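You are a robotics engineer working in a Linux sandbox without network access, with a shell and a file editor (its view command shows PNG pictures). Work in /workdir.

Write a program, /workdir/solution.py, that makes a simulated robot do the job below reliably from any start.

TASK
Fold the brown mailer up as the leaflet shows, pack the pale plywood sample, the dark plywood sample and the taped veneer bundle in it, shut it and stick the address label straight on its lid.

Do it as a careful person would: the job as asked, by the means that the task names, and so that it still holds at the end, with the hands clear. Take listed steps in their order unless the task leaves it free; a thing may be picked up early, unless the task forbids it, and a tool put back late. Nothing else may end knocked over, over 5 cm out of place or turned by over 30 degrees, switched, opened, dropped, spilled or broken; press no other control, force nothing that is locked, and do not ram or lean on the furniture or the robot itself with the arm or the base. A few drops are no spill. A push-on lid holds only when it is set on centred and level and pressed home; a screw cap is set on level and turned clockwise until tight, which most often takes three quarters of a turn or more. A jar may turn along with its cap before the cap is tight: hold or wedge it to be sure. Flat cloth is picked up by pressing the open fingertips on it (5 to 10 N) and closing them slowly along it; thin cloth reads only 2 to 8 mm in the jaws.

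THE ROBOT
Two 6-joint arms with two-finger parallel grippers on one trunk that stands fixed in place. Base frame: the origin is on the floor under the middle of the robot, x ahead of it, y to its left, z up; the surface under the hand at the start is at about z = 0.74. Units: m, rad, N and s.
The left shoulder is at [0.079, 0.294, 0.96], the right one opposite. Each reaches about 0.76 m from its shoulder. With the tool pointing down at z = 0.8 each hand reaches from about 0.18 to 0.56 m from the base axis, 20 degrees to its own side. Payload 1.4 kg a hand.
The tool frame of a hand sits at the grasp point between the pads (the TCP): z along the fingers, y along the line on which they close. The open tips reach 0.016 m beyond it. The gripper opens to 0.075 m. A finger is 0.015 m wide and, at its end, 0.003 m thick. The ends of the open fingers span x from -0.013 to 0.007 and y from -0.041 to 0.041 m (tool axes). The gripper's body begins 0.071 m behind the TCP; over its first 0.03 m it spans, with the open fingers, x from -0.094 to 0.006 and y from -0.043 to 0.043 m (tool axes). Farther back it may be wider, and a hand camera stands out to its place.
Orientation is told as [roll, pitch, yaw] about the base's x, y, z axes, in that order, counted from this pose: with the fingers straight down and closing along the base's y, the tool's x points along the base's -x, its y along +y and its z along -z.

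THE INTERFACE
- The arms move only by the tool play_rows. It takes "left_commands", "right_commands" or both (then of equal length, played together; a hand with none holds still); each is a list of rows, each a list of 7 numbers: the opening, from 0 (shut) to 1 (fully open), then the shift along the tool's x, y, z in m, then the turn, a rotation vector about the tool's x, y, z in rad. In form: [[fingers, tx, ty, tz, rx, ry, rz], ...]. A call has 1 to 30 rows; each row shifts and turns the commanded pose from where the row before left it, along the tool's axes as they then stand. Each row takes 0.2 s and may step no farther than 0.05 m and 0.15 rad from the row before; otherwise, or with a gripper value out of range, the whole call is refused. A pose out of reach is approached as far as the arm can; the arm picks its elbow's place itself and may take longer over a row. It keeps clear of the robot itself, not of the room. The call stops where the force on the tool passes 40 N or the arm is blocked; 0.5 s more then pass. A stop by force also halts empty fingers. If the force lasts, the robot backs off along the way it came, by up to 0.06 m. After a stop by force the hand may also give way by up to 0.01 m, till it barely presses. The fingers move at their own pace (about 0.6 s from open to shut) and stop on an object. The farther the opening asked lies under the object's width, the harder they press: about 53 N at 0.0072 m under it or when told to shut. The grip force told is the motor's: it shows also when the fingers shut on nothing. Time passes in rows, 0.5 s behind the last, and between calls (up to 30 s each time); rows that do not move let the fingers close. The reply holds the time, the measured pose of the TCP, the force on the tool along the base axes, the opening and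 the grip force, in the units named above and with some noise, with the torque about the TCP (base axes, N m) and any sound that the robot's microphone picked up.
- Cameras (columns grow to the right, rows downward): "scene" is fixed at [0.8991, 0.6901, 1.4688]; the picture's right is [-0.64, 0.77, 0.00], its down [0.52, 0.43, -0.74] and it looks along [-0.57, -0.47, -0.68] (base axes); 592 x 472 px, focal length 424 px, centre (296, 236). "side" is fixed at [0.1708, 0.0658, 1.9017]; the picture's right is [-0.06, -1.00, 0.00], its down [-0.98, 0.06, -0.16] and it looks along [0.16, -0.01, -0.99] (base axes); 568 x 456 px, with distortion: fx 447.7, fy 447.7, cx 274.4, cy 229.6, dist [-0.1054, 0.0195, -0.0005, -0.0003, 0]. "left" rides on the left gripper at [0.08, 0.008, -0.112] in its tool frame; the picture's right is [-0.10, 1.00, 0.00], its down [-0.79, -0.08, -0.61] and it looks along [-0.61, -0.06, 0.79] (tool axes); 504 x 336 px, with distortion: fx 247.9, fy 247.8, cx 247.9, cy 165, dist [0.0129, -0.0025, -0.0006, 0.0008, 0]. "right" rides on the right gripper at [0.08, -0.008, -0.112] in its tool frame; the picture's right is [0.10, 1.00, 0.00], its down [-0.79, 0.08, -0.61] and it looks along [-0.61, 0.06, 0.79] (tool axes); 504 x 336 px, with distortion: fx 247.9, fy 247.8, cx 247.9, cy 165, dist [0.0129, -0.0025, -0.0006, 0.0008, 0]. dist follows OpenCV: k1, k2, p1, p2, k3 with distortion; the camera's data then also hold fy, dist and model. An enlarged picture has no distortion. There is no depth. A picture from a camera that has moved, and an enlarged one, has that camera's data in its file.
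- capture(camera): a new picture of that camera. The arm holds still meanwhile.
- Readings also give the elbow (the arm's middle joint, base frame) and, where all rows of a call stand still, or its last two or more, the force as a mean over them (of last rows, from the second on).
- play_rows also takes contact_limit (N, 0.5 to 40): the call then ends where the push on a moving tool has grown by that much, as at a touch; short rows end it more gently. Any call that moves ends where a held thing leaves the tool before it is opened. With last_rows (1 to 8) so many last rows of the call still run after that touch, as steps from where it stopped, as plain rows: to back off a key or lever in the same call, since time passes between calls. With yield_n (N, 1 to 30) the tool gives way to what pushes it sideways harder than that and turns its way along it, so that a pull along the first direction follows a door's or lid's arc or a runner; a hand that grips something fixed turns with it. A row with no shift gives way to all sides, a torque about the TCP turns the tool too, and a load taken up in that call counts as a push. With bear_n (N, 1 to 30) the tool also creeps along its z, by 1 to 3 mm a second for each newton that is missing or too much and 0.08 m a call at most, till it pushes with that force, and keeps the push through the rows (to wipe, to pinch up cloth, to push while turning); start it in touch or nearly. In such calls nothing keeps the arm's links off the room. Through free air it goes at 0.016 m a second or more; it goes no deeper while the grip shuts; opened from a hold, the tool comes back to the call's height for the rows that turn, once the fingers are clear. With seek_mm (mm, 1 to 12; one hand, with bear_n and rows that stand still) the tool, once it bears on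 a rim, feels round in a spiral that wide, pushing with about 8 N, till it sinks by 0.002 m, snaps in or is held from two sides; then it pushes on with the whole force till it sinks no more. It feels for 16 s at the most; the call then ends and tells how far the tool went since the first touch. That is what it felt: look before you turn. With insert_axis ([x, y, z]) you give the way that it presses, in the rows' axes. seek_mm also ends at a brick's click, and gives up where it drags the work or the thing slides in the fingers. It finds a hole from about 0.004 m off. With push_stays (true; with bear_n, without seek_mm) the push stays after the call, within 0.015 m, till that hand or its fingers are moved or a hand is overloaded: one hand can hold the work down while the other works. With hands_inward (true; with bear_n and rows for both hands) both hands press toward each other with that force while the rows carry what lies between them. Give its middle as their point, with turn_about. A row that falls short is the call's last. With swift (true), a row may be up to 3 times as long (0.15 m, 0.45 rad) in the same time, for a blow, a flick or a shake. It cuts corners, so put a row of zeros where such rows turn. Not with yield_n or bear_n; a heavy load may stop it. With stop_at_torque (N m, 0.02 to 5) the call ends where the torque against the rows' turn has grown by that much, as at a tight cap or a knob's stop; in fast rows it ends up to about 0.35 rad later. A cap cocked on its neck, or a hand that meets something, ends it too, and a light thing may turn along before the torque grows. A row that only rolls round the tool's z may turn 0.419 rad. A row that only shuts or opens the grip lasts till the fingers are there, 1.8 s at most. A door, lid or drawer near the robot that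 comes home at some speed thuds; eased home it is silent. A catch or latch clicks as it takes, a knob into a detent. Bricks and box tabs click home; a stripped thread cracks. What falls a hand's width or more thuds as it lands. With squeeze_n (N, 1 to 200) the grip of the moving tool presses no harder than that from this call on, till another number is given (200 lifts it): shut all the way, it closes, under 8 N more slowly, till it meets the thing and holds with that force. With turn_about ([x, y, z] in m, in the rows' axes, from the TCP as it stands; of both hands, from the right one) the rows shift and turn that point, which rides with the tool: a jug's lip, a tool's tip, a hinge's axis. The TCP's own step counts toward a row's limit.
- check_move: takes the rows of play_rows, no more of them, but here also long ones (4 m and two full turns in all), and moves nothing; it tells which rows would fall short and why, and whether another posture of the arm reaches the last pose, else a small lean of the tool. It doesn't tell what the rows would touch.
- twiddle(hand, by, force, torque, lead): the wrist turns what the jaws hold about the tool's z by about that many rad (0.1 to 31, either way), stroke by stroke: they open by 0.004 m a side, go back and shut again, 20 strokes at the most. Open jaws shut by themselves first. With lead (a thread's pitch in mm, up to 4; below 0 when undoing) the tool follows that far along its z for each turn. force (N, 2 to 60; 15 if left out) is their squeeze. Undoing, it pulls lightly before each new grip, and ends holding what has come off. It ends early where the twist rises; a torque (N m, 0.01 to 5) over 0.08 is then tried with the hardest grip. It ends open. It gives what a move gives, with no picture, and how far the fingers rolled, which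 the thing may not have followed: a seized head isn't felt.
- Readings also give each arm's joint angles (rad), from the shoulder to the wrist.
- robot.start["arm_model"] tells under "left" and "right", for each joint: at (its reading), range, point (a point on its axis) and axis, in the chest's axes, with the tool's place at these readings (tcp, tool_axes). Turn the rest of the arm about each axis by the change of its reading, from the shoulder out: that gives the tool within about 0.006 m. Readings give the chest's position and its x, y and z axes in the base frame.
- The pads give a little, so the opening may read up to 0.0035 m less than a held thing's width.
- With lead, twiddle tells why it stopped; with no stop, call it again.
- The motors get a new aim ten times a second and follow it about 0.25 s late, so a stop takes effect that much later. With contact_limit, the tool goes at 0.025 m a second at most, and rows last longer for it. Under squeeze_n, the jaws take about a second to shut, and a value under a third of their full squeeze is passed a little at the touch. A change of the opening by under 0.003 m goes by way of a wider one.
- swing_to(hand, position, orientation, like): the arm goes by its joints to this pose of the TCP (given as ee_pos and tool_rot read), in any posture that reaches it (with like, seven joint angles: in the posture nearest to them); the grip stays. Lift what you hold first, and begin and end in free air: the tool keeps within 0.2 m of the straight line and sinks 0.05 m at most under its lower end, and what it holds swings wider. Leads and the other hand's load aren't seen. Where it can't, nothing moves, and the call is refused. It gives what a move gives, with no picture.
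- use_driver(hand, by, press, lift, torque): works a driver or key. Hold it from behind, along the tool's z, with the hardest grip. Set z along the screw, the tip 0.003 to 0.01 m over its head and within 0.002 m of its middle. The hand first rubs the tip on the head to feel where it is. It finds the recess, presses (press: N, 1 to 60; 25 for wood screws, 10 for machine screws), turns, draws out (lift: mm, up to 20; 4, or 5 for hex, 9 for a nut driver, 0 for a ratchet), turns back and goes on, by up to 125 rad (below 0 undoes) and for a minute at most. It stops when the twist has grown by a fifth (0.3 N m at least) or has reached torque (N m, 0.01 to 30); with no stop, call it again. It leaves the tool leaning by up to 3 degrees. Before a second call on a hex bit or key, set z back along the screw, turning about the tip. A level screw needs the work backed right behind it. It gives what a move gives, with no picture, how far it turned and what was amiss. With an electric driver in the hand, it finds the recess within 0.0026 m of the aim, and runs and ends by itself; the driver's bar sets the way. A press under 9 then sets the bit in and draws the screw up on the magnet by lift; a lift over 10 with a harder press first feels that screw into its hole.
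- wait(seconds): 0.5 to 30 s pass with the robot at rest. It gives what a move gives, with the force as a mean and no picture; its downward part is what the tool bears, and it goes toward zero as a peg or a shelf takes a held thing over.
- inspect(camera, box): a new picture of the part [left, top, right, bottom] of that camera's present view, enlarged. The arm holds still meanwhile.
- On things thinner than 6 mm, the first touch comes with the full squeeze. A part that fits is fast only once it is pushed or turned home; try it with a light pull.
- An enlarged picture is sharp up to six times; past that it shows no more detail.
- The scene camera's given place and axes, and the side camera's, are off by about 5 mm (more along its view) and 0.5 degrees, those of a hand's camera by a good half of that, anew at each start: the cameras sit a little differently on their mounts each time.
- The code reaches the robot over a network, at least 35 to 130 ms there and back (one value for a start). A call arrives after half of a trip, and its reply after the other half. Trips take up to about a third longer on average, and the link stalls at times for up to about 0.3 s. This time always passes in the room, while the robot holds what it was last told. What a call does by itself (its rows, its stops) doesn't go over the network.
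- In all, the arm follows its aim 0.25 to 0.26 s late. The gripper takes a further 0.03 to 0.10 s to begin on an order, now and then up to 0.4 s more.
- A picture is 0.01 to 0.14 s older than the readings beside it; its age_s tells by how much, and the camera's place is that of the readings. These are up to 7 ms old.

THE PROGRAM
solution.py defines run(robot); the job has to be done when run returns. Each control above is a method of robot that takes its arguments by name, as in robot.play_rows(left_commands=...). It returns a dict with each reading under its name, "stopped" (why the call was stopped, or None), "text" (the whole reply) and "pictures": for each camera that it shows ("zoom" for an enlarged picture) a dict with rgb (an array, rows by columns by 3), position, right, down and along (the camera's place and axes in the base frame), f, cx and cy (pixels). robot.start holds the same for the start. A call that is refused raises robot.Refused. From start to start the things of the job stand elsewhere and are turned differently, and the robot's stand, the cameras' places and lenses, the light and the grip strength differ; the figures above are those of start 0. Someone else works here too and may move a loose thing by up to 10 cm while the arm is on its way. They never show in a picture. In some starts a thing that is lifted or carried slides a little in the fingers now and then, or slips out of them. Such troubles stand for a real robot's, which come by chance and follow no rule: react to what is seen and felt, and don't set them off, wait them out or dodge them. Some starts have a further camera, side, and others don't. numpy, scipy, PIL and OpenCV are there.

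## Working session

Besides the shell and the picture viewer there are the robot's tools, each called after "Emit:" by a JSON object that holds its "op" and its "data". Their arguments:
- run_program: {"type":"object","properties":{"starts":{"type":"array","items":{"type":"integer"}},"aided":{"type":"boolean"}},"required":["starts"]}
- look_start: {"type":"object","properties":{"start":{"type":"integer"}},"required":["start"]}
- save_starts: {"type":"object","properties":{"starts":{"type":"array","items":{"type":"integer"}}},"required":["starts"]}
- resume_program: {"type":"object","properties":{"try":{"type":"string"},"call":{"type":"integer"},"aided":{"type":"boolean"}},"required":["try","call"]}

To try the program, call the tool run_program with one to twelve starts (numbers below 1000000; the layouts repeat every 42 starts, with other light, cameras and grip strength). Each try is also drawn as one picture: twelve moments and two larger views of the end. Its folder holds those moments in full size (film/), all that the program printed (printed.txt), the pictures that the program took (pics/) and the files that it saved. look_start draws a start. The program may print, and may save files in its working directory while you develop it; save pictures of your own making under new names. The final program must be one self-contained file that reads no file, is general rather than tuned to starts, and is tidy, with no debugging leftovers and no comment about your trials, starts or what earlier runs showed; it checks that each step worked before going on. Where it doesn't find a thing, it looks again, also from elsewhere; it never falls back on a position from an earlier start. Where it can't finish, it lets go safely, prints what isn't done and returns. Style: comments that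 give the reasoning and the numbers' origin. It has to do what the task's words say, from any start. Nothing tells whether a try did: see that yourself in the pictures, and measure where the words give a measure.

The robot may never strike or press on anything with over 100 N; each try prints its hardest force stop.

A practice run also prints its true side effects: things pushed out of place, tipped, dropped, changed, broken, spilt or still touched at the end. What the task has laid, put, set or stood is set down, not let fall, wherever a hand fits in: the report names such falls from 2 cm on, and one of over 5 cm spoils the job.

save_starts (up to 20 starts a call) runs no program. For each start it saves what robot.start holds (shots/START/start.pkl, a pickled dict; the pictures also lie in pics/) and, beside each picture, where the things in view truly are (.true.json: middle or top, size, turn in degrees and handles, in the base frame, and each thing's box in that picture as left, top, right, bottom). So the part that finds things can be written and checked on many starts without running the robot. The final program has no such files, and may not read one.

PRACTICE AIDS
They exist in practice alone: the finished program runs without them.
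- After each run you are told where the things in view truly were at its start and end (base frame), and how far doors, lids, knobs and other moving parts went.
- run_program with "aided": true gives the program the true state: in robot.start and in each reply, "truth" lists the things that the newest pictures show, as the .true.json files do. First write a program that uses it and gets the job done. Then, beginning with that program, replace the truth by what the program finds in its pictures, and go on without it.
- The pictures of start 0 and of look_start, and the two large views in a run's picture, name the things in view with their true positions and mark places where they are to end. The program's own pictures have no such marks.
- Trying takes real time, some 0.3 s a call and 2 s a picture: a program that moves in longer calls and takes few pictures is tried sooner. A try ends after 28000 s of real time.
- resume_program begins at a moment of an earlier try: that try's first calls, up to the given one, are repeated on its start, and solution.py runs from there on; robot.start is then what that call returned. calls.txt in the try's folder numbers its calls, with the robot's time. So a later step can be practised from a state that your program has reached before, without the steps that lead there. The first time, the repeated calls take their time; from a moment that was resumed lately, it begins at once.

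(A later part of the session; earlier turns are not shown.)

```bash
cd /workdir; cat src/ops.py
```

```text
STIFF={'fw':.45,'bw':.5,'l':.45,'tf':.43,'fe':.145,'be':.145,'ow':.3,'wt':.3,'iw':.3,'lw':.27}
def stiffness(n): return STIFF.get(n) or STIFF[n[1:]]
def moment(n,th,rest): return 1000*stiffness(n)*rad(max(0,min(th-rest,.36*th+10)))
def sprung(th): return max(0,min(.6*th,.75*(th-18)))
def bent(ang,**k): return dict(ang,**k)
class Hinge:
    """the crease of panel n, abreast of its point x, y"""
    def __init__(s,ang,n,x,y):
        parent,at,out,_=PANELS[n]; R,t=fold(ang)[parent]; s.r=(A([x,y])-at)@out; s.name=n; s.x,s.y=x,y
        s.c=R@[*(A([x,y])-s.r*A(out)),1.5]+t; s.e=R@[*out,0]; s.n=R[:,2]
    def out(s,th): return s.e*np.cos(rad(th))+s.n*np.sin(rad(th))
    def at(s,th,r,off): return s.c+r*s.out(th)-(off+1.5)*s.out(th+90)
    def polar(s,p,off):
        a,b=(p-s.c)@s.e,(p-s.c)@s.n; r=np.hypot(a,b); return (deg(np.arctan2(b,a)+np.arcsin(min(1,(off+1.5)/r)))+90)%360-90,r
def between(x,xs,Rs):
    u=np.interp(x,xs,range(len(xs))); i=min(int(u),len(xs)-2); return Rs[i]@expm((u-i)*logm(Rs[i].T@Rs[i+1]))
def grab(b,h,w,N=12):
    """takes hold of a handle, sets its wall upright and leans on it"""
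    (above,_),(at,_),*way=w.path(b.ang,0)[:-2]; travel(b,h,above,28); b.go({h:at},v=14); b.grip(h,0,hold=3,squeeze_n=50); b.show('grab',[h]); b.held[h]=w,dict(b.ang)
    if w.n=='fw': return b.go({h:[at.but(g=0,F=-6*Z),way[-1][0].but(F=-N*Z)]},v=8,w=.06,tag='handle')
    for g,ang in way:
        th=ang['bw']; _,y,z=g.p-[0,61.5,1.5]; M=moment('bw',th,b.ang['bw'])+30*np.cos(rad(th))-80; down=np.clip(M/max(-y,1),4,11 if y<2 else 5)
        b.go({h:g.but(F=[0,-np.clip((M+down*y)/z,0,.35*down+1.5),-down])},v=6,w=.06,tag='erect')
    if N: b.go({h:g.but(F=-N*Z)},tag='handle',hold=1)
def backed(b,h,g,far):
    """the goal g drawn back along the fingers, or more upward where the arm can't follow that"""
    home=b.M.T@unit([60,-300*h,TABLE]-b.c); ways=[g.by(*far*unit(d)) for d in(-g.R[:,2],Z-g.R[:,2],Z,Z+.5*home,Z+home)]; R=b.M@g.R
    return max(ways,key=lambda e:min(.05,b.arm[h].solve(b.c+b.M@e.p-R@e.pt,R,ik(h,b.c+b.M@e.p-R@e.pt,R)[0])[1]))
def hold(b,h,g,N=19):
    if hasattr(g,'handle'): return grab(b,h,g.handle)
    travel(b,h,backed(b,h,g,45),g.g); b.go({h:g.by(0,0,10)}); b.go({h:g.by(0,0,0)},v=6); b.go({h:g.but(F=-N*Z)},tag='hold')
def unhold(b,h,far=45,fast=False):
    """a wall that nothing holds fast is eased back to where it rests, since it overshoots if it snaps back"""
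    if h in b.held:
        w,before=b.held.pop(h); angs=w.eased(before)[:1 if fast else 3]
        b.go({h:[w.goal(e,F=-3*Z) for e in angs]},v=7,w=.07,tag='ease'); b.go({h:w.goal(angs[-1],28)},rows=4,squeeze_n=200); return b.go({h:w.goal(angs[-1],28,55)},v=20)
    g=b.goal(h).but(F=0*Z); b.go({h:[g,backed(b,h,g,far)]})
def park(b,*hands):
    for h in hands or sorted(NAME,key=lambda h:-b.at(h)[2]):
        if np.abs(b.arm[h].q-WATCH).max()>.001: travel(b,h,WATCH,75)
        if b.arm[h].astray or np.abs(b.arm[h].qm-b.arm[h].q).max()>.02: b.anchor(h)
def alone(b,h):
    """the other hand gets out of the way of one that works alone"""
    if np.abs(b.arm[-h].q-AWAY).max()>.001: travel(b,-h,AWAY,75)
def sweep(b,h,p,Rs,offs,rest,step,most):
    """carries the finger round the crease. The arm is soft, so it leans on with most of the crease's force, and adds what its lag shows to be missing"""
    H=p.H; aimed=None; th=p.ths[0]; extra=0; along=lambda a,v:np.interp(a,p.ths,v); shift=lambda a:A([along(a,v) for v in p.shifts.T])
    for i in range(24):
        th,r=H.polar(b.at(h)-shift(th if aimed is None else aimed),along(th+step/2,offs))
        if th>p.ths[-1]-2: break
        if aimed is not None:
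            lag=aimed-th
            if extra>=most and lag>.8*asked: break
            extra=np.clip(extra+.02*most*(lag-1)*r/50,-.3*most,most)
        aimed=min(th+step,p.ths[-1]+2); asked=aimed-th; mid=(th+2*aimed)/3; want=along(aimed,p.radii)
        F=(.75*moment(H.name,aimed,rest)/want+extra)*(H.out(mid+90)-H.out(mid)*np.tan(rad(12*np.clip((r-want)/5+1,0,1.6))))
        b.go({h:G(H.at(aimed,r+np.clip(want-r,-5,3),along(aimed,offs))+shift(aimed),between(aimed,p.ths,Rs),0,F)},v=8,tag=f'{H.name}{th:.0f}r{r:.0f}x{extra:.0f}')
    return th
class Push:
    """a fold by one finger tip: the way in, the sweep from first to goal with the tip at the panel's points spot(angle), and the way back out"""
    def __init__(s,b,n,spot,first,goal,enter,leave,also=(),along=lambda th:{}):
        s.H=Hinge(b.ang,n,*spot(first)); s.k=len(enter); s.ths=np.linspace(first,goal,int((goal-first)/24)+2); s.axis=np.cross(s.H.e,s.H.n)
        hinges=[Hinge(bent(b.ang,**along(th)),n,*spot(th)) for th in s.ths]; s.radii=[e.r for e in hinges]; s.shifts=A([e.c-s.H.c for e in hinges])
        s.after=bent(b.ang,**{n:max(sprung(goal),b.ang[n]) if goal>100 else goal-6}); back=np.linspace(goal,s.after[n],4)[1:]
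        at=lambda th,gap,where:Contact(n,*where,bent(b.ang,**{n:th},**along(th)),gap,also,most=np.interp(th,[60,110],[30,13]) if also else 13)
        s.stages=enter+[at(th,0,spot(th)) for th in s.ths]+[at(th,gap,spot(goal)) for th,gap in zip(back,(1,2,10))]+leave(s.after)
def plan_push(b,pushes,near):
    best=(np.inf,)
    for p in pushes: best=team(b,p.stages,(lambda P,o:near(P,o,p)) if callable(near) else near,best)
    if len(best)==1: return best
    return *best,[p for p in pushes if p.stages is best[3]][0]
def pause(b,seconds):
    while seconds>0: b.last={**b.last,**b.r.wait(seconds=min(30,seconds))}; seconds-=30
    b.truth()
def push(b,pushes,near,step=11,most=7,dwell=0,lift=0):
    plan=(np.inf,)
    for ways in pushes:
        if len(plan)==1: plan=plan_push(b,ways,near)
    yield plan[0]
    cost,h,g,stages,goals,p=plan; n=p.H.name; rest=b.ang[n]; j=p.k+len(p.ths); log('plan',n,round(cost,1),NAME[h],p.H.x,'hold',getattr(g,'handle',g.p),g.R[:,2].round(1),g.g)
    travel(b,h,goals[0],0); hold(b,-h,g)
    if lift: e=g.handle.goal(bent(b.ang,fw=84)); b.go({-h:[e,e.by(0,0,lift)]},v=8,w=.07,tag='lift')
    for i,(s,e) in enumerate(zip(stages[1:p.k+1],goals[1:]),1):
        if lift and i==p.k: b.go({-h:[g.handle.goal(bent(b.ang,fw=87)),g.but(g=0,F=-12*Z)]},v=6,w=.07,tag='lower')
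        if e.p[2]<9 and not isinstance(s,Contact): b.exact(h,e,1.5,v=15,tag='in')
        else: b.go({h:e.but(F=.6*s.n*moment(n,s.ang[n],rest)/norm(e.p-p.H.c)) if isinstance(s,Contact) else e},v=10 if isinstance(s,Contact) else 20,tag='in')
    sweep(b,h,p,[e.R for e in goals[p.k:j]],[s.off(e.R[None])[0] for s,e in zip(stages[p.k:j],goals[p.k:])],rest,step,most)
    pause(b,dwell); b.show('top'); F=b.goal(h).F
    b.go({h:[e.but(F=u*norm(F)*s.n) for e,s,u in zip(goals[j:j+3],stages[j:],(.35,.12,0))]},v=9,tag='out'); b.go({h:goals[j+3:]},v=25); unhold(b,-h); b.ang=bent(b.ang,**{n:p.after[n]})
def front_pushes(b,goal=140):
    r=b.ang['fw']; a=bent(b.ang,fw=max(r,14)); out=[]
    for x in(45,-45,22,-22,68,-68):
        enter=[Stage([x,-142,60],b.ang),Stage([x,-138,8],b.ang),Stage([x,-119,6.5+max(0,r-20)*.6],a,{'fw':12})] if r<40 else [Stage([x,-135,80],b.ang),Contact('fw',x,-108,b.ang,14)]
        out.append(Push(b,'fw',lambda th:(x,np.interp(th,[32,70,100,140],[-114,-108,-108,-114])),max(r+8,32) if r<40 else r,goal,enter,lambda e:[Stage([x,-105,100],e)]))
    return out
def flat_ear_pushes(b,n,goal=145):
    s=1 if n[0]=='r' else -1; r=b.ang[n]; out=[]
    for y in(88,):
        enter=[Stage([s*190,y,60],b.ang),Stage([s*176,y,11],b.ang),Stage([s*145,y,11],bent(b.ang,**{n:max(r,25)}),{n:30})]
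        out.append(Push(b,n,lambda th:(s*np.interp(th,[30,70],[143,145]),y),max(r+8,30),goal,enter,lambda e:[Stage([s*135,y,100],e)]))
    return out
def plan_erect(b,n):
    """the wrist can't follow the wall through a right angle, so it takes two or three strokes"""
    for stroke in(60,52,44):
        ang=bent(b.ang,fw=87,tilt=0); stages=[]; starts=[]
        while ang['bw']<47:
            top=min(90,ang['bw']+stroke); more=handle_stages(ang,*by_ear(n,top)); more[0].fresh=True; starts.append(len(stages)); stages+=more; ang=bent(ang,bw=sprung(top))
        plan=team(b,stages,by_front(87))
        if plan[0]<25: return *plan[:3],[plan[4][i] for i in starts]
    return np.inf,
def erect(b,n,dwell=14):
    """raises the back wall by its ear n while the other hand holds the front wall"""
    plan=plan_erect(b,n); yield plan[0]
    cost,h,g,strokes=plan; log('plan erect',round(cost,1),NAME[h],[e.handle for e in strokes],'hold',g.handle); travel(b,h,strokes[0],28); hold(b,-h,g); guess=bent(b.ang,fw=87,tilt=0)
    for e in strokes:
        b.ang=dict(guess); grab(b,h,e.handle,0); pause(b,dwell); b.show('top'); unhold(b,h); guess['bw']=sprung(e.handle.up['bw'])
    unhold(b,-h); b.ang=bent(guess,bw=.8*guess['bw'])
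def ear_pushes(b,n,goal=150):
    """the finger slides down the ear as it folds it, which draws the wall in; a level finger would push the wall back out"""
    s=1 if n[0]=='r' else -1; k=1 if n[1]=='b' else -1; r=b.ang[n]; out=[]
    for y in((80,) if k>0 else(88,98)):
        H=Hinge(b.ang,n,s*150,k*y); clear=lambda e:Stage(H.at(e[n],H.r+12,28)+45*Z,e)
        out.append(Push(b,n,lambda th:(s*150,k*np.interp(th,[70,goal],[y,75])),r,goal,[clear(b.ang),Contact(n,s*150,k*y,b.ang,16)],lambda e:[clear(e)]))
    return out
def near_hinge(P,o,p):
    d=P-p.H.c; lever=np.abs(d@p.axis)/o; return np.where(lever<1.65,7*lever**2,np.inf)+norm(d[:,:2],axis=1)/80+abs(o-60)/20
def ear_pose(way,t,o,y,F=0,bend=0):
    s,k,cam,beta=way; out=k*Y; R0=frame(-Z*np.cos(rad(beta))-cam*X*np.sin(rad(beta)),cam*X); Q=rot(rot(k*X,t)@Y,-s*bend); crease=A([s*100,k*y,1.5])
    return G(crease+Q@[s*22,0,1.2+5*np.sin(rad(beta))],Q@rot(k*X,t)@R0,o,-F*Z,TIP-Y*np.sign(R0[:,1]@out)*(o/2+1.2))
def ear_stages(b,n,top):
    k=1 if n=='bw' else -1; rest=b.ang[n]; t0=max(-2.4,rest-20); ways=[(s,k,cam,beta) for s in(1,-1) for cam in(1,-1) for beta in(20,26,32,38)]; like=A([((w[3]-28)/12)**2+b.shun.get(w[:3],0) for w in ways])
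    touch={e+p:45 for e in'rl' for p in(n[0]+'e','ow','lw')}; stages=[Posed([ear_pose(w,t0,70,58).by(0,0,45+rest*.6) for w in ways],b.ang,touch,like)]
    return ways,stages+[Posed([ear_pose(w,t,o,y) for w in ways],bent(b.ang,**{n:max(rest,t+rest-max(t0,0))}),touch) for t,o,y in[(t0,70,58)]+[(t,55,63) for t in np.linspace(t0,top,5)[1:]]]
def plan_ear(b,n):
    best=(np.inf,)
    for top in(60,50,40):
        ways,stages=ear_stages(b,n,top); k=ways[0][1]; plan=team(b,stages,lambda P,o:norm((P-[0,k*30,0])[:,:2],axis=1)/60+abs(o-56)/20)
        if plan[0]+(60-top)/4<best[0]: best=plan[0]+(60-top)/4,plan[1],plan[2],ways[stages[0].goals.index(plan[4][0])],top
        if best[0]<(70-top)/4+2: break
    return best
def take_ear(b,h,way,rest,top):
    """pinches an ear up off the table, clamps it edge to edge and tilts it, and its wall with it, to top"""
    a=b.arm[h]; P=lambda *e:ear_pose(way,*e); up=rot(way[1]*X,rest)@Z
    for i,dip in enumerate((-3.6,-2.5,-4.1,-3)):
        t=dip if rest<5 else rest-4
        b.go({h:P(t,69,58).by(*12*up)}); b.exact(h,P(t,69,57).by(0,0,4),v=5); b.go({h:P(t,69,57,6)},rows=2)
        b.go({h:P(t,60,58,8)},rows=2,squeeze_n=10); b.go({h:P(t,62,58,8).but(g=52)},tag='shut'); t+=7
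        b.go({h:P(t,a.opening,121-a.opening,8).but(g=50)},w=.035,tag='tilt'); b.go({h:P(t,55,64.6,5).but(g=43)},rows=3,hold=1,squeeze_n=35,tag='clamp')
        for goal in np.linspace(t,top,int((top-t)/15)+2)[1:]:
            if a.opening<49: break
            b.go({h:P(goal,55,64.6-goal/20,5).but(g=43).by(0,0,goal/40)},w=.05,tag='tilt'); t=goal
        log('EAR',i,a.opening)
        if a.opening>49: return
        drop_ear(b,h,way,t,20)
    b.shun[way[:3]]=b.shun.get(way[:3],0)+3; raise Short('ear slips')
def drop_ear(b,h,way,t,far=55):
    if b.arm[h].opening>49: b.go({h:ear_pose(way,t,55,64.6,0,13).but(g=43).by(0,0,1.5)},w=.07,tag='bend')
    e=ear_pose(way,t,62,63,0,13*(b.arm[h].opening>49)).by(0,0,1.5); b.go({h:e},squeeze_n=200,tag='open'); b.go({h:e.but(p=e.p-20*e.R[:,2])},v=8,tag='off'); b.go({h:e.but(p=e.p-far*e.R[:,2])})
def raise_by_ear(b,n,dwell=20):
    plan=plan_ear(b,n); yield plan[0]
    cost,h,g,way,top=plan; log('plan ear',n,round(cost,1),NAME[h],way,top,'hold',g.p,g.R[:,2].round(1),g.g); rest=b.ang[n]
    travel(b,h,ear_pose(way,0,70,58).by(0,0,45+rest*.6),70); hold(b,-h,g); take_ear(b,h,way,rest,top); pause(b,dwell); t=.55*top-3
    b.go({h:ear_pose(way,t,55,63,2).but(g=43).by(0,0,1.5)},w=.07,tag='back'); drop_ear(b,h,way,t); unhold(b,-h); b.ang=bent(b.ang,**{n:.45*top})
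def some(P): return P[np.linspace(0,len(P)-1,5).astype(int)]
def haul(b,P):
    """slides the flat blank along the poses P by one of its ears"""
    best=(np.inf,)
    for n in('bw','fw'):
        ways,stages=ear_stages(b,n,max(12,b.ang[n]+10)); last=stages[-1]
        for h in NAME:
            cost=lambda b,s:rate(b,h,A([g.p+g.R@(TIP-g.pt) for g in s.goals]),A([g.R for g in s.goals]),s.opening,s.ang,s.touch)
            c=stages[0].like+np.max([cost(b,s)[2] for s in stages],0)
            if c.min()>=best[0]: continue
            qs,_,cs=zip(*[cost(moved(b,p),last) for p in some(P)])
            c=c+np.max([*cs,cost(moved(b,P[-1]),stages[0])[2]],0)+np.where(np.abs(np.diff(qs,axis=0)).max((0,2))>1.5,np.inf,0)
            if c.min()<best[0]: best=c.min(),h,ways[c.argmin()],b.ang[n]
    yield best[0]
    cost,h,way,rest=best; top=max(12,rest+10); log('plan haul',round(cost,1),NAME[h],way,P[0],P[-1]); alone(b,h); travel(b,h,ear_pose(way,0,70,58).by(0,0,45+rest*.6),70); take_ear(b,h,way,rest,top)
    g=ear_pose(way,top-4,55,64).but(g=43).by(0,0,4); b.go({h:[b.into(g,p) for p in P]},v=15,w=.07,tag='haul',tries=0); b.set(*P[-1]); drop_ear(b,h,way,top-8)
def moved(b,pose): c=copy.copy(b); c.set(*pose); return c
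RAISE=((15,4,4,45,55,1.2),(35,6,6,45,55,1.5),(60,7,6,45,55,1.7),(80,7,6,45,55,2),(90,8,7,45,55,2.5))
ROLL=((90,28,12,42,55,3),(90,52,13,38,48,3.5),(90,74,13,35,40,4),(90,90,15,33,32,5),(90,90,35,35,22,4.5),(90,90,55,39,12,4),(90,89,72,43,4,3.5),(90,78,93,45,0,3.5),(90,74,104,45,0,3))
class Flap:
    """stages of a hand at side flap n. The inner finger pushes the inner wall at r from its crease, and the outer finger comes to back the outer wall"""
    def __init__(s,b,n,handle):
        s.n=n; s.s=1 if n=='r' else -1; s.ways=[(beta,cam,y) for beta in(0,10,20,30,40) for cam in(-1,1) for y in(0,-12,-22)]; s.stages=[]; s.now=bent(b.ang,**handle[1])
    def add(s,x,z,t,o,ang,F=(0,0)):
        goals=[]
        for beta,cam,y in s.ways:
            R=rot(Y,s.s*t)@rot(X,beta)@frame(-Z,cam*Y); goals.append(G([s.s*x,y,z],R,o,[s.s*F[0],0,F[1]],TIP-Y*np.sign(s.s*R[0,1])*o/2))
        s.stages.append(Posed(goals,ang,{s.n+k:70 for k in('ow','wt','iw','fe','be')},A([(beta/30)**2+abs(y+10)/24 for beta,_,y in s.ways])/10))
    def push(s,ow,wt,iw,r,t,f,gap=0):
        ang=bent(s.now,**{s.n+k:a for k,a in zip(('ow','wt','iw'),(ow,wt,iw))}); R,t0=fold(ang)[s.n+'iw']; x,_,z=(R@[s.s*(173.1+r),0,-1.5-gap]+t0)*[s.s,1,1]
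        across=105+np.interp(wt+iw,[65,87,105],[7,3,0])-x; t=max(t,(wt+iw<100)*min(55,deg(np.arctan2(z-46,across))))
        s.add(x,z,t,(ow>85)*np.clip(across/np.cos(rad(t)),0,75),ang,f*(R[:,2]*[s.s,1,1])[::2])
def raise_flap(b,n,lift=34):
    """the mailer is lifted by its front wall, so that a finger gets under the flat flap"""
    handle=by_front(87); f=Flap(b,n,handle); x,_,z=on(f.now,n+'iw',f.s*235.8,0,0)*[f.s,1,1]; z=max(12,z-20)
    for e in((x+30,z+45,50),(x+20,z+2,55),(x-14,z,55)): f.add(*e,0,f.now)
    for e in RAISE[:3]: f.push(*e)
    f.push(28,3,3,45,55,0); f.push(28,3,3,90,55,0,8); plan=team(b,f.stages,handle); yield plan[0]
    cost,h,g,_,goals=plan; log('plan raise',n,round(cost,1),NAME[h],'hold',g.handle)
    travel(b,h,goals[0],0); hold(b,-h,g); g=g.but(g=0); b.go({-h:[g,g.by(0,0,lift)]},v=8,tag='lift')
    b.go({h:goals[1]},v=15); b.go({h:goals[2]},v=6,tag='under'); b.go({-h:[g,g.but(F=-13*Z)],h:goals[3]},v=6,tag='lower')
    b.go({h:goals[4:6]},v=10,tag='raise'); b.go({h:goals[6:]},v=15,tag='out'); unhold(b,-h); b.ang=bent(b.ang,**{n+'ow':26})
REROLL=((90,72,56,45,18,4),(90,78,72,45,8,4))+ROLL[-2:]
def roll_stages(b,n,handle,dr=-12):
    f=Flap(b,n,handle); ow,wt,iw=(b.ang[n+k] for k in('ow','wt','iw'))
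    if wt<25:
        f.push(ow,wt,iw,90,55,0,15); f.push(ow,wt,iw,45,55,0,15)
        for e in RAISE:
            if e[0]>ow: f.push(*e)
        for e in ROLL: f.push(*e[:3],e[3]+dr*(e[2]<60),*e[4:])
    else:
        for th,r,t,o,back,F in((ow,50,55,75,60,0),(ow,50,55,75,10,0),((ow+90)/2,48,55,75,0,1.5),(90,46,55,75,0,3),(90,42,40,68,0,3)):
            ang=bent(f.now,**{n+'ow':th}); x,_,z=on(ang,n+'ow',f.s*(103.3+r),0,0)*[f.s,1,1]+rot(Y,t)@[-o,0,back]; f.add(x,z,t,o,ang,-F*A([np.sin(rad(th)),-np.cos(rad(th))]))
        f.push(90,wt+5,iw+5,45 if iw>30 else 35,27,3)
        for e in REROLL if iw>30 else ROLL:
            if e[1]+e[2]>min(wt+iw+15,160): f.push(*e[:3],e[3]+dr*(e[2]<56),*e[4:])
    ang=f.stages[-1].ang; f.add(94,20,0,14,ang); f.add(88,85,0,24,ang); f.add(97.5,80,0,0,ang)
    return f.stages
def roll(b,n,dr=-12,squeeze=60):
    other='rl'[n=='r']; handle=by_front(87) if b.ang[other+'ow']>80 else by_ear(other+'be'); stages=roll_stages(b,n,handle,dr); plan=team(b,stages,handle); state=lambda tag:log(tag,b.clicks-clicks,[b.real[n+k] for k in('ow','wt','iw')],b.real['bw'],b.real['fw'],a.opening)
    yield plan[0]
    cost,h,g,_,goals=plan; log('plan roll',n,round(cost,1),NAME[h],goals[-1].p,goals[-1].R[:,2],goals[-1].R[:,0],'hold',g.handle); clicks=b.clicks; a=b.arm[h]
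    travel(b,h,goals[0],goals[0].g); hold(b,-h,g); b.go({h:goals[1]},v=15,squeeze_n=12); dF=0*Z; path=goals[2:-3]
    for i,e in enumerate(path,len(ROLL)-len(path)):
        for k in range(1+2*(i>1)):
            b.go({h:e.but(F=e.F+dF)},v=8,w=.07,tag=f'roll{i}'); free=[i<5,1,1]; need=b.need(h)*free; dF=dF*free+.6*need; dF*=min(1,6/(norm(dF)+1e-6))
            if norm(need)<1.5: break
        if b.at(h,e.pt)[2]>e.p[2]+15: raise Short('the fingers are caught on the side wall')
    shut,up,over=goals[-3:]
    for k in range(4):
        b.go({h:shut.but(g=0)},rows=3,hold=6,squeeze_n=squeeze if k<2 else 60); b.show('shut'); state('SHUT')
        if a.opening<13: break
        b.go({h:shut.but(g=a.opening+4)},hold=1); state('EASED')
    doubled=6<a.opening<13
    for press,squeeze in((9,10),(16,18),(20,30))*doubled:
        b.go({h:shut.but(g=0)},hold=3,squeeze_n=squeeze); b.go({h:[shut.by(0,y,-z,g=0,F=-press*Z) for y,z in((8,2),(-8,4),(0,6))]},v=4,tag='slide'); state('SLID')
        if b.clicks>clicks: break
    b.go({h:shut.but(p=b.at(h,shut.pt))}); b.grip(h,24,squeeze_n=200); state('OPEN'); b.go({h:up},v=20,tag='up'); b.truth()
    if doubled and b.clicks==clicks:
        b.exact(h,over); b.go({h:over.by(0,0,-13)},v=5); b.go({h:over.by(0,0,-14,F=-22*Z)},tag='press'); pause(b,3); state('PRESSED'); b.go({h:[over.by(0,0,-13),over.by(0,0,15)]})
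    unhold(b,-h,fast=b.clicks>clicks); state('ROLLED')
    if b.clicks>clicks: b.latched.add(n); b.ang=bent(b.ang,bw=84,fw=87,tilt=0,**{n+k:a for k,a in LATCHED.items()})
    else: b.ang=bent(b.ang,**{n+'ow':52,n+'wt':60,n+'iw':50})
def carry(b,P):
    """one hand takes the front wall from above and slides the mailer along the poses P"""
    Rw,t=fold(b.ang)['fw']; up=-Rw[:,1]; touch={'fw':60}
    goals=[G(Rw@[u,-103,1.5]+t,rot(Rw[:,2],beta)@frame(-up,cam*Rw[:,0]),26) for u in(30,-30) for beta in range(-50,51,10) for cam in(1,-1)]; best=(np.inf,)
    for h in NAME:
        p=A([g.p for g in goals]); R=A([g.R for g in goals]); c=np.abs(R[:,:,2]@X); qs,_,cs=zip(*[rate(moved(b,pose),h,p,R,26,b.ang,touch) for pose in some(P)])
        c=c+np.max([*cs,*(rate(moved(b,pose),h,p-50*R[:,:,2],R,26,b.ang,touch)[2] for pose in P[[0,-1]])],0)+np.where(np.abs(np.diff(qs,axis=0)).max((0,2))>1.5,np.inf,0)
        if c.min()<best[0]: best=c.min(),h,goals[c.argmin()]
    yield best[0]
    c,h,g=best; log('plan carry',round(c,1),h,g.p,g.R[:,2],P[0],P[-1]); above=g.by(*-50*g.R[:,2]); alone(b,h); travel(b,h,above,g.g); b.go({h:g},v=12); b.grip(h,0,hold=3,squeeze_n=30); b.show('held')
    b.go({h:[b.into(g.but(g=0),p) for p in P]},v=15,w=.07,tag='carry',tries=0); b.set(*P[-1]); b.grip(h,g.g,squeeze_n=200); b.go({h:above},v=20,tag='up')
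def cheapest(b,h,ways,like,touch):
    """ways[k][i] is the goal of way k at moment i; gives the cost of each way"""
    cost=A(like,float)
    for goals,t in zip(zip(*ways),touch): cost=cost+rate(b,h,A([g.p+g.R@(TIP-g.pt) for g in goals]),A([g.R for g in goals]),goals[0].g,b.ang,t)[2]
    return cost
SAMPLES=('first','second','third')
GRIPS=[(G([u,0,4+5*abs(np.sin(rad(beta)))],rot(Y,beta)@frame(-Z,cam*X),72),(beta/30)**2+abs(u)/15) for beta in range(-54,55,9) for cam in(1,-1) for u in(0,-14,14,-28,28)]
def note(b,n,pose): b.things[n]=A(pose); b.blocks[n]=Block([*pose[:2],TABLE+9],pose[2],SAMPLE)
def takes(b,n):
    """for each hand the grips on sample n and their cost; the jaws may meet it askew, since it turns straight as they shut"""
    ways=[(i,b.into(g.but(R=rot(Z,skew)@g.R),b.things[n]),c+(skew/10)**2) for i,(g,c) in enumerate(GRIPS) for skew in(0,-14,14,-26,26)]; free={n:40,'table':15}
    return {h:(ways,cheapest(b,h,[[g,g.by(0,0,50)] for _,g,_ in ways],[c for *_,c in ways],[free]*2)) for h in NAME}
def plan_transfer(b,n,places):
    best=(np.inf,); free={n:40,'table':15}
    for h,(ways,first) in takes(b,n).items():
        for k in sorted(first.reshape(len(GRIPS),-1).argmin(1)+np.arange(0,len(ways),len(ways)//len(GRIPS)),key=first.item):
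            if first[k]>=best[0]: break
            i,take,_=ways[k]; puts=[b.into(GRIPS[i][0],(*pose[:2],pose[2]+turn)).by(0,0,z,g=56) for pose,z,_ in places for turn in(0,180)]
            c=first[k]+cheapest(b,h,[[g,g.by(0,0,35),g.by(0,0,100-g.p[2])] for g in puts],[c for *_,c in places for _ in'ab'],[{**free,'base':15}]*3)
            if c.min()<best[0]: best=c.min(),h,take,puts[c.argmin()],places[c.argmin()//2]
    return best
def seek(b,n,views):
    """looks for sample n in these views and notes where it is; gives how far that is from where it was, or None"""
    others=[p for k,p in b.things.items() if k not in(n,'label',*b.packed)]
    found=[p for p,_ in find_samples(views,footprint(b,4)) if all(norm((p-e)[:2])>40 for e in others)]
    for p in sorted(found,key=lambda p:norm((p-b.things[n])[:2])):
        p,share=max((fit_sample(views,p+u*rot(Z,p[2])@X) for u in(0,-20,20)),key=lambda e:e[1]); d=p-b.things[n]; log('seek',n,p,round(share,2))
        if share>.35: p[2]-=180*round(d[2]/180); note(b,n,p); return norm([*d[:2],.6*((d[2]+90)%180-90)])
def search(b,n):
    """looks for a sample that isn't where it was: round that place, then all over the table"""
    park(b)
    for spots in([b.things[n][:2]],[(x,y) for y in(430,200,-200,-430) for x in(330,540)]):
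        if seek(b,n,[snap(b,c) for c in b.fixed]+list(gazes(b,spots,380))) is not None: return
    raise Short('a sample is nowhere to be seen')
def rake(b,n):
    """a sample that lies too far to be gripped is drawn in by its end with the shut fingers"""
    pose=b.things[n]; ways=[]; like=[]
    for h in NAME:
        toward=unit([60-pose[0],-300*h-pose[1],0]); M=rot(Z,pose[2]); end=max((M@[u,v,0] for u in(-36,36) for v in(-24,24)),key=lambda e:-e@toward); at=b.M.T@([*pose[:2],TABLE+8]+end-b.c); d=b.M.T@toward
        az=deg(np.arctan2(-d[1],-d[0])); tries=[G(at-24*d,aim(t,az+a,r),0) for t in(10,20,30,38,46) for a in(0,-30,30) for r in(0,180,90,-90)]
        for g in tries: ways.append((cheapest(b,h,[[g.by(0,0,45),g,g.by(*85*d)]],[0],[{n:30,'table':15},{n:30,'table':15},{n:999,'table':15}])[0]+3*(1+g.R[2,2]),h,g,d))
    cost,h,g,d=min(ways,key=lambda e:e[0]); log('plan rake',cost)
    if cost==np.inf: raise Short('a sample lies out of reach')
    alone(b,h); travel(b,h,g.by(0,0,45),0); b.go({h:[g,g.by(*85*d)]},v=10,tag='rake'); b.go({h:g.by(*78*d+50*Z)})
def transfer(b,n,places):
    """takes sample n across its width and sets it down at the best of these places (pose, height above the table, cost)"""
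    for attempt in range(10):
        plan=plan_transfer(b,n,places)
        if len(plan)==1:
            if min(c.min() for _,c in takes(b,n).values())<np.inf: raise Short('no hand can carry a sample to its place')
            rake(b,n); search(b,n); continue
        cost,h,take,put,(pose,z,_)=plan; a=b.arm[h]; before=b.things[n]; log('transfer',n,round(cost,1),NAME[h],before,take.R[:,2],put.p); alone(b,h); travel(b,h,take.by(0,0,50),72)
        shift=seek(b,n,[snap(b,NAME[h])])
        if shift is None: search(b,n)
        if shift is None or shift>6: continue
        take=take.by(*b.M.T@[*(b.things[n]-before)[:2],0]); b.exact(h,take.by(0,0,24),2,v=15); b.go({h:take},v=15,tag='at'); b.grip(h,40,hold=3,squeeze_n=30); b.show('held')
        try:
            if not 43<a.opening<52: raise Short('the sample is not between the jaws')
            b.go({h:take.by(0,0,85,g=40)},v=25,tries=0); del b.blocks[n]; travel(b,h,put.by(0,0,95-z),load=58); b.exact(h,put.by(0,0,12,g=40),2,v=25,tries=0)
            if a.opening<43: raise Short('the sample slipped out')
        except Short as e:
            log('RETRY',e); note(b,n,[*(b.c+b.M@b.at(h))[:2],before[2]]); g=b.goal(h); b.go({h:[g.but(g=72),g.by(0,0,max(0,90-g.p[2]),g=72)]},squeeze_n=200); search(b,n); continue
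        b.go({h:put.but(g=40,F=-2*Z)},v=6,tag='down'); b.grip(h,58,squeeze_n=200); b.go({h:put.by(0,0,95-z,g=58)},v=25,tag='up')
        note(b,n,pose); return b.M.T@([*pose[:2],TABLE+z]-b.c)
    raise Short('a sample could not be picked up')
def outline_of(ang): return np.vstack([EDGE_AT[EDGE_PANEL==i][::3]@R.T+t for i,(R,t) in enumerate(list(fold(ang).values()))])
def routes(b):
    """ways to slide the mailer to poses that leave it room, the likelier ones first (Dijkstra on a lattice of poses); the first way is to stay"""
    step=A([20,20,6]); now=A([*b.c[:2],b.yaw]); lo=np.minimum(np.ceil(([320,-180,-140]-now)/step),0); hi=np.maximum(np.floor(([500,290,-40]-now)/step),0); yield now[None]
    P=now+step*np.stack(np.meshgrid(*map(np.arange,lo,hi+1),indexing='ij'),-1); E=outline_of(b.ang); cells=GRID+(TABLE+10)*Z
    def gap_to(names):
        gaps=np.min([b.blocks[n].away(cells) for n in names]+[999+0*cells[...,0]],0); gaps=gaps-CELL*cv2.distanceTransform((gaps==0).astype(np.uint8),cv2.DIST_L2,5)
        return np.stack([lookup(gaps,P[:,:,k,None,:]*[1,1,0]+E@rot(Z,P[0,0,k,2]).T).min(-1) for k in range(P.shape[2])],-1)
    gap=gap_to(set(b.blocks)-set(SAMPLES)); loose=sum(gap_to([n])<30 for n in SAMPLES if n in b.blocks); toll=1+loose+(np.maximum(30-gap,0)/6)**2
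    index=np.arange(gap.size).reshape(gap.shape); graph=[]
    for d in A(list(np.ndindex(3,3,3)))[14:]-1:
        i,j=(index[tuple(slice(max(0,e),n+min(0,e)) for e,n in zip(s*d,gap.shape))].ravel() for s in(1,-1)); graph.append((norm(d)*(toll.flat[i]+toll.flat[j])/2,i,j))
    w,i,j=map(np.concatenate,zip(*graph)); start=index[tuple((-lo).astype(int))]; far,back=dijkstra(coo_matrix((w,(i,j)),shape=(gap.size,)*2),False,start,True)
    P=P.reshape(-1,3); gap=(gap+0*loose).ravel(); home=((P[:,0]-430)/30)**2+(P[:,1]/150)**2+((np.abs(P[:,2]+90)-16)/11)**2
    cost=home+far/15+.4*np.ravel(loose)+(np.maximum(70-gap,0)/25)**2+np.where(gap<14,np.inf,0); cost[np.abs((P-now)/step).max(1)<1.5]=np.inf
    for _ in range(70):
        way=[cost.argmin()]
        if cost[way[0]]>40: return
        cost[np.abs((P-P[way[0]])/step/[1,2,1]).max(1)<1.4]=np.inf
        while way[-1]!=start: way.append(back[way[-1]])
        W=P[way[::-1]]; W[1:-1]=(W[:-2]+W[1:-1]+W[2:])/3; yield W
def slide(b,way):
    """moves the mailer along this way, as far as one grip can take it"""
    for end in sorted({max(2,round(len(way)*u)) for u in(1,.8,.6,.45,.3,.15)},reverse=True):
        step=(carry if b.ang['fw']>55 else haul)(b,way[:end])
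        if next(step)<12: return next(step,None)
    raise Short('no hand can slide the mailer')
def gaze(b,h,p,far,slant=25):
    """points the hand's camera at the place p (base frame) from this far, as steeply as the arm can; p comes to lie clear of the fingers in the picture"""
    Rm,pm=mount(h); R=b.M.T@POSES; ray=R@Rm@unit([0,-.1,1]); tips=b.M.T@(p-b.c)-far*ray+R@(TIP-pm); steep=deg(np.arccos(-ray[:,2])); k=np.flatnonzero(steep<50)
    q,B,c=rate(b,h,tips[k],R[k],75,b.ang); ok=c<np.inf
    if not ok.any(): raise Short('no view')
    c[ok]+=crowd(apart(B[ok],b.balls(-h)))+cramp(room(b,B[ok],b.ang)/2); c+=(steep[k]/slant)**2+(norm(q-b.arm[h].q,axis=1)/2.5)**2; i=k[c.argmin()]; travel(b,h,G(tips[i],R[i],75),75)
def gazes(b,spots,far):
    """pictures of these places on the table, each by the hand on that side"""
    for x,y in spots:
        h=LEFT if y>0 else RIGHT
        try: gaze(b,h,A([x,y,TABLE]),far)
        except Short: continue
        yield snap(b,NAME[h])
def snap(b,cam,part=None):
    """a picture with the camera's place corrected and the arms masked; with part, an enlargement that holds these points"""
    if part is not None:
        v=View(b.cams[cam]); h=RIGHT if cam=='right' else LEFT; a=b.arm[h]; size=A(v.rgb.shape[1::-1])
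        U=v.pixel(part,v.moved(b.fixed[cam]) if cam in b.fixed else true_camera(h,a.qm,a.play,a.cal)); lo=np.clip(U.min(0),0,size-60); hi=np.clip(U.max(0),lo+59,size-1)
        b.last={**b.last,**b.r.inspect(camera=cam,box=[int(e) for e in(*lo,*hi)])}; pic=b.last['pictures']['zoom']
    else: b.last={**b.last,**b.r.capture(camera=cam)}; pic=b.last['pictures'][cam]
    b.truth(); v=View(pic); v.pic=pic
    for h,a in b.arm.items():
        a.read(b.last)
        if cam==NAME[h]: v.q=read_joints(v,h); v.play=a.play; v.R,v.p=true_camera(h,v.q,a.play,a.cal)
    if cam in b.fixed: v.R,v.p=v.moved(b.fixed[cam])
    if part is not None: v.spread=np.r_[[rad(.08)]*3,1,1,1] if cam in b.fixed else np.r_[[rad(.2)]*3,1.5,1.5,1.5]
    mask_arms(v,{h:(a.qm+a.cal[:6],a.opening,a.cal[25:28]) for h,a in b.arm.items()}); return v
```

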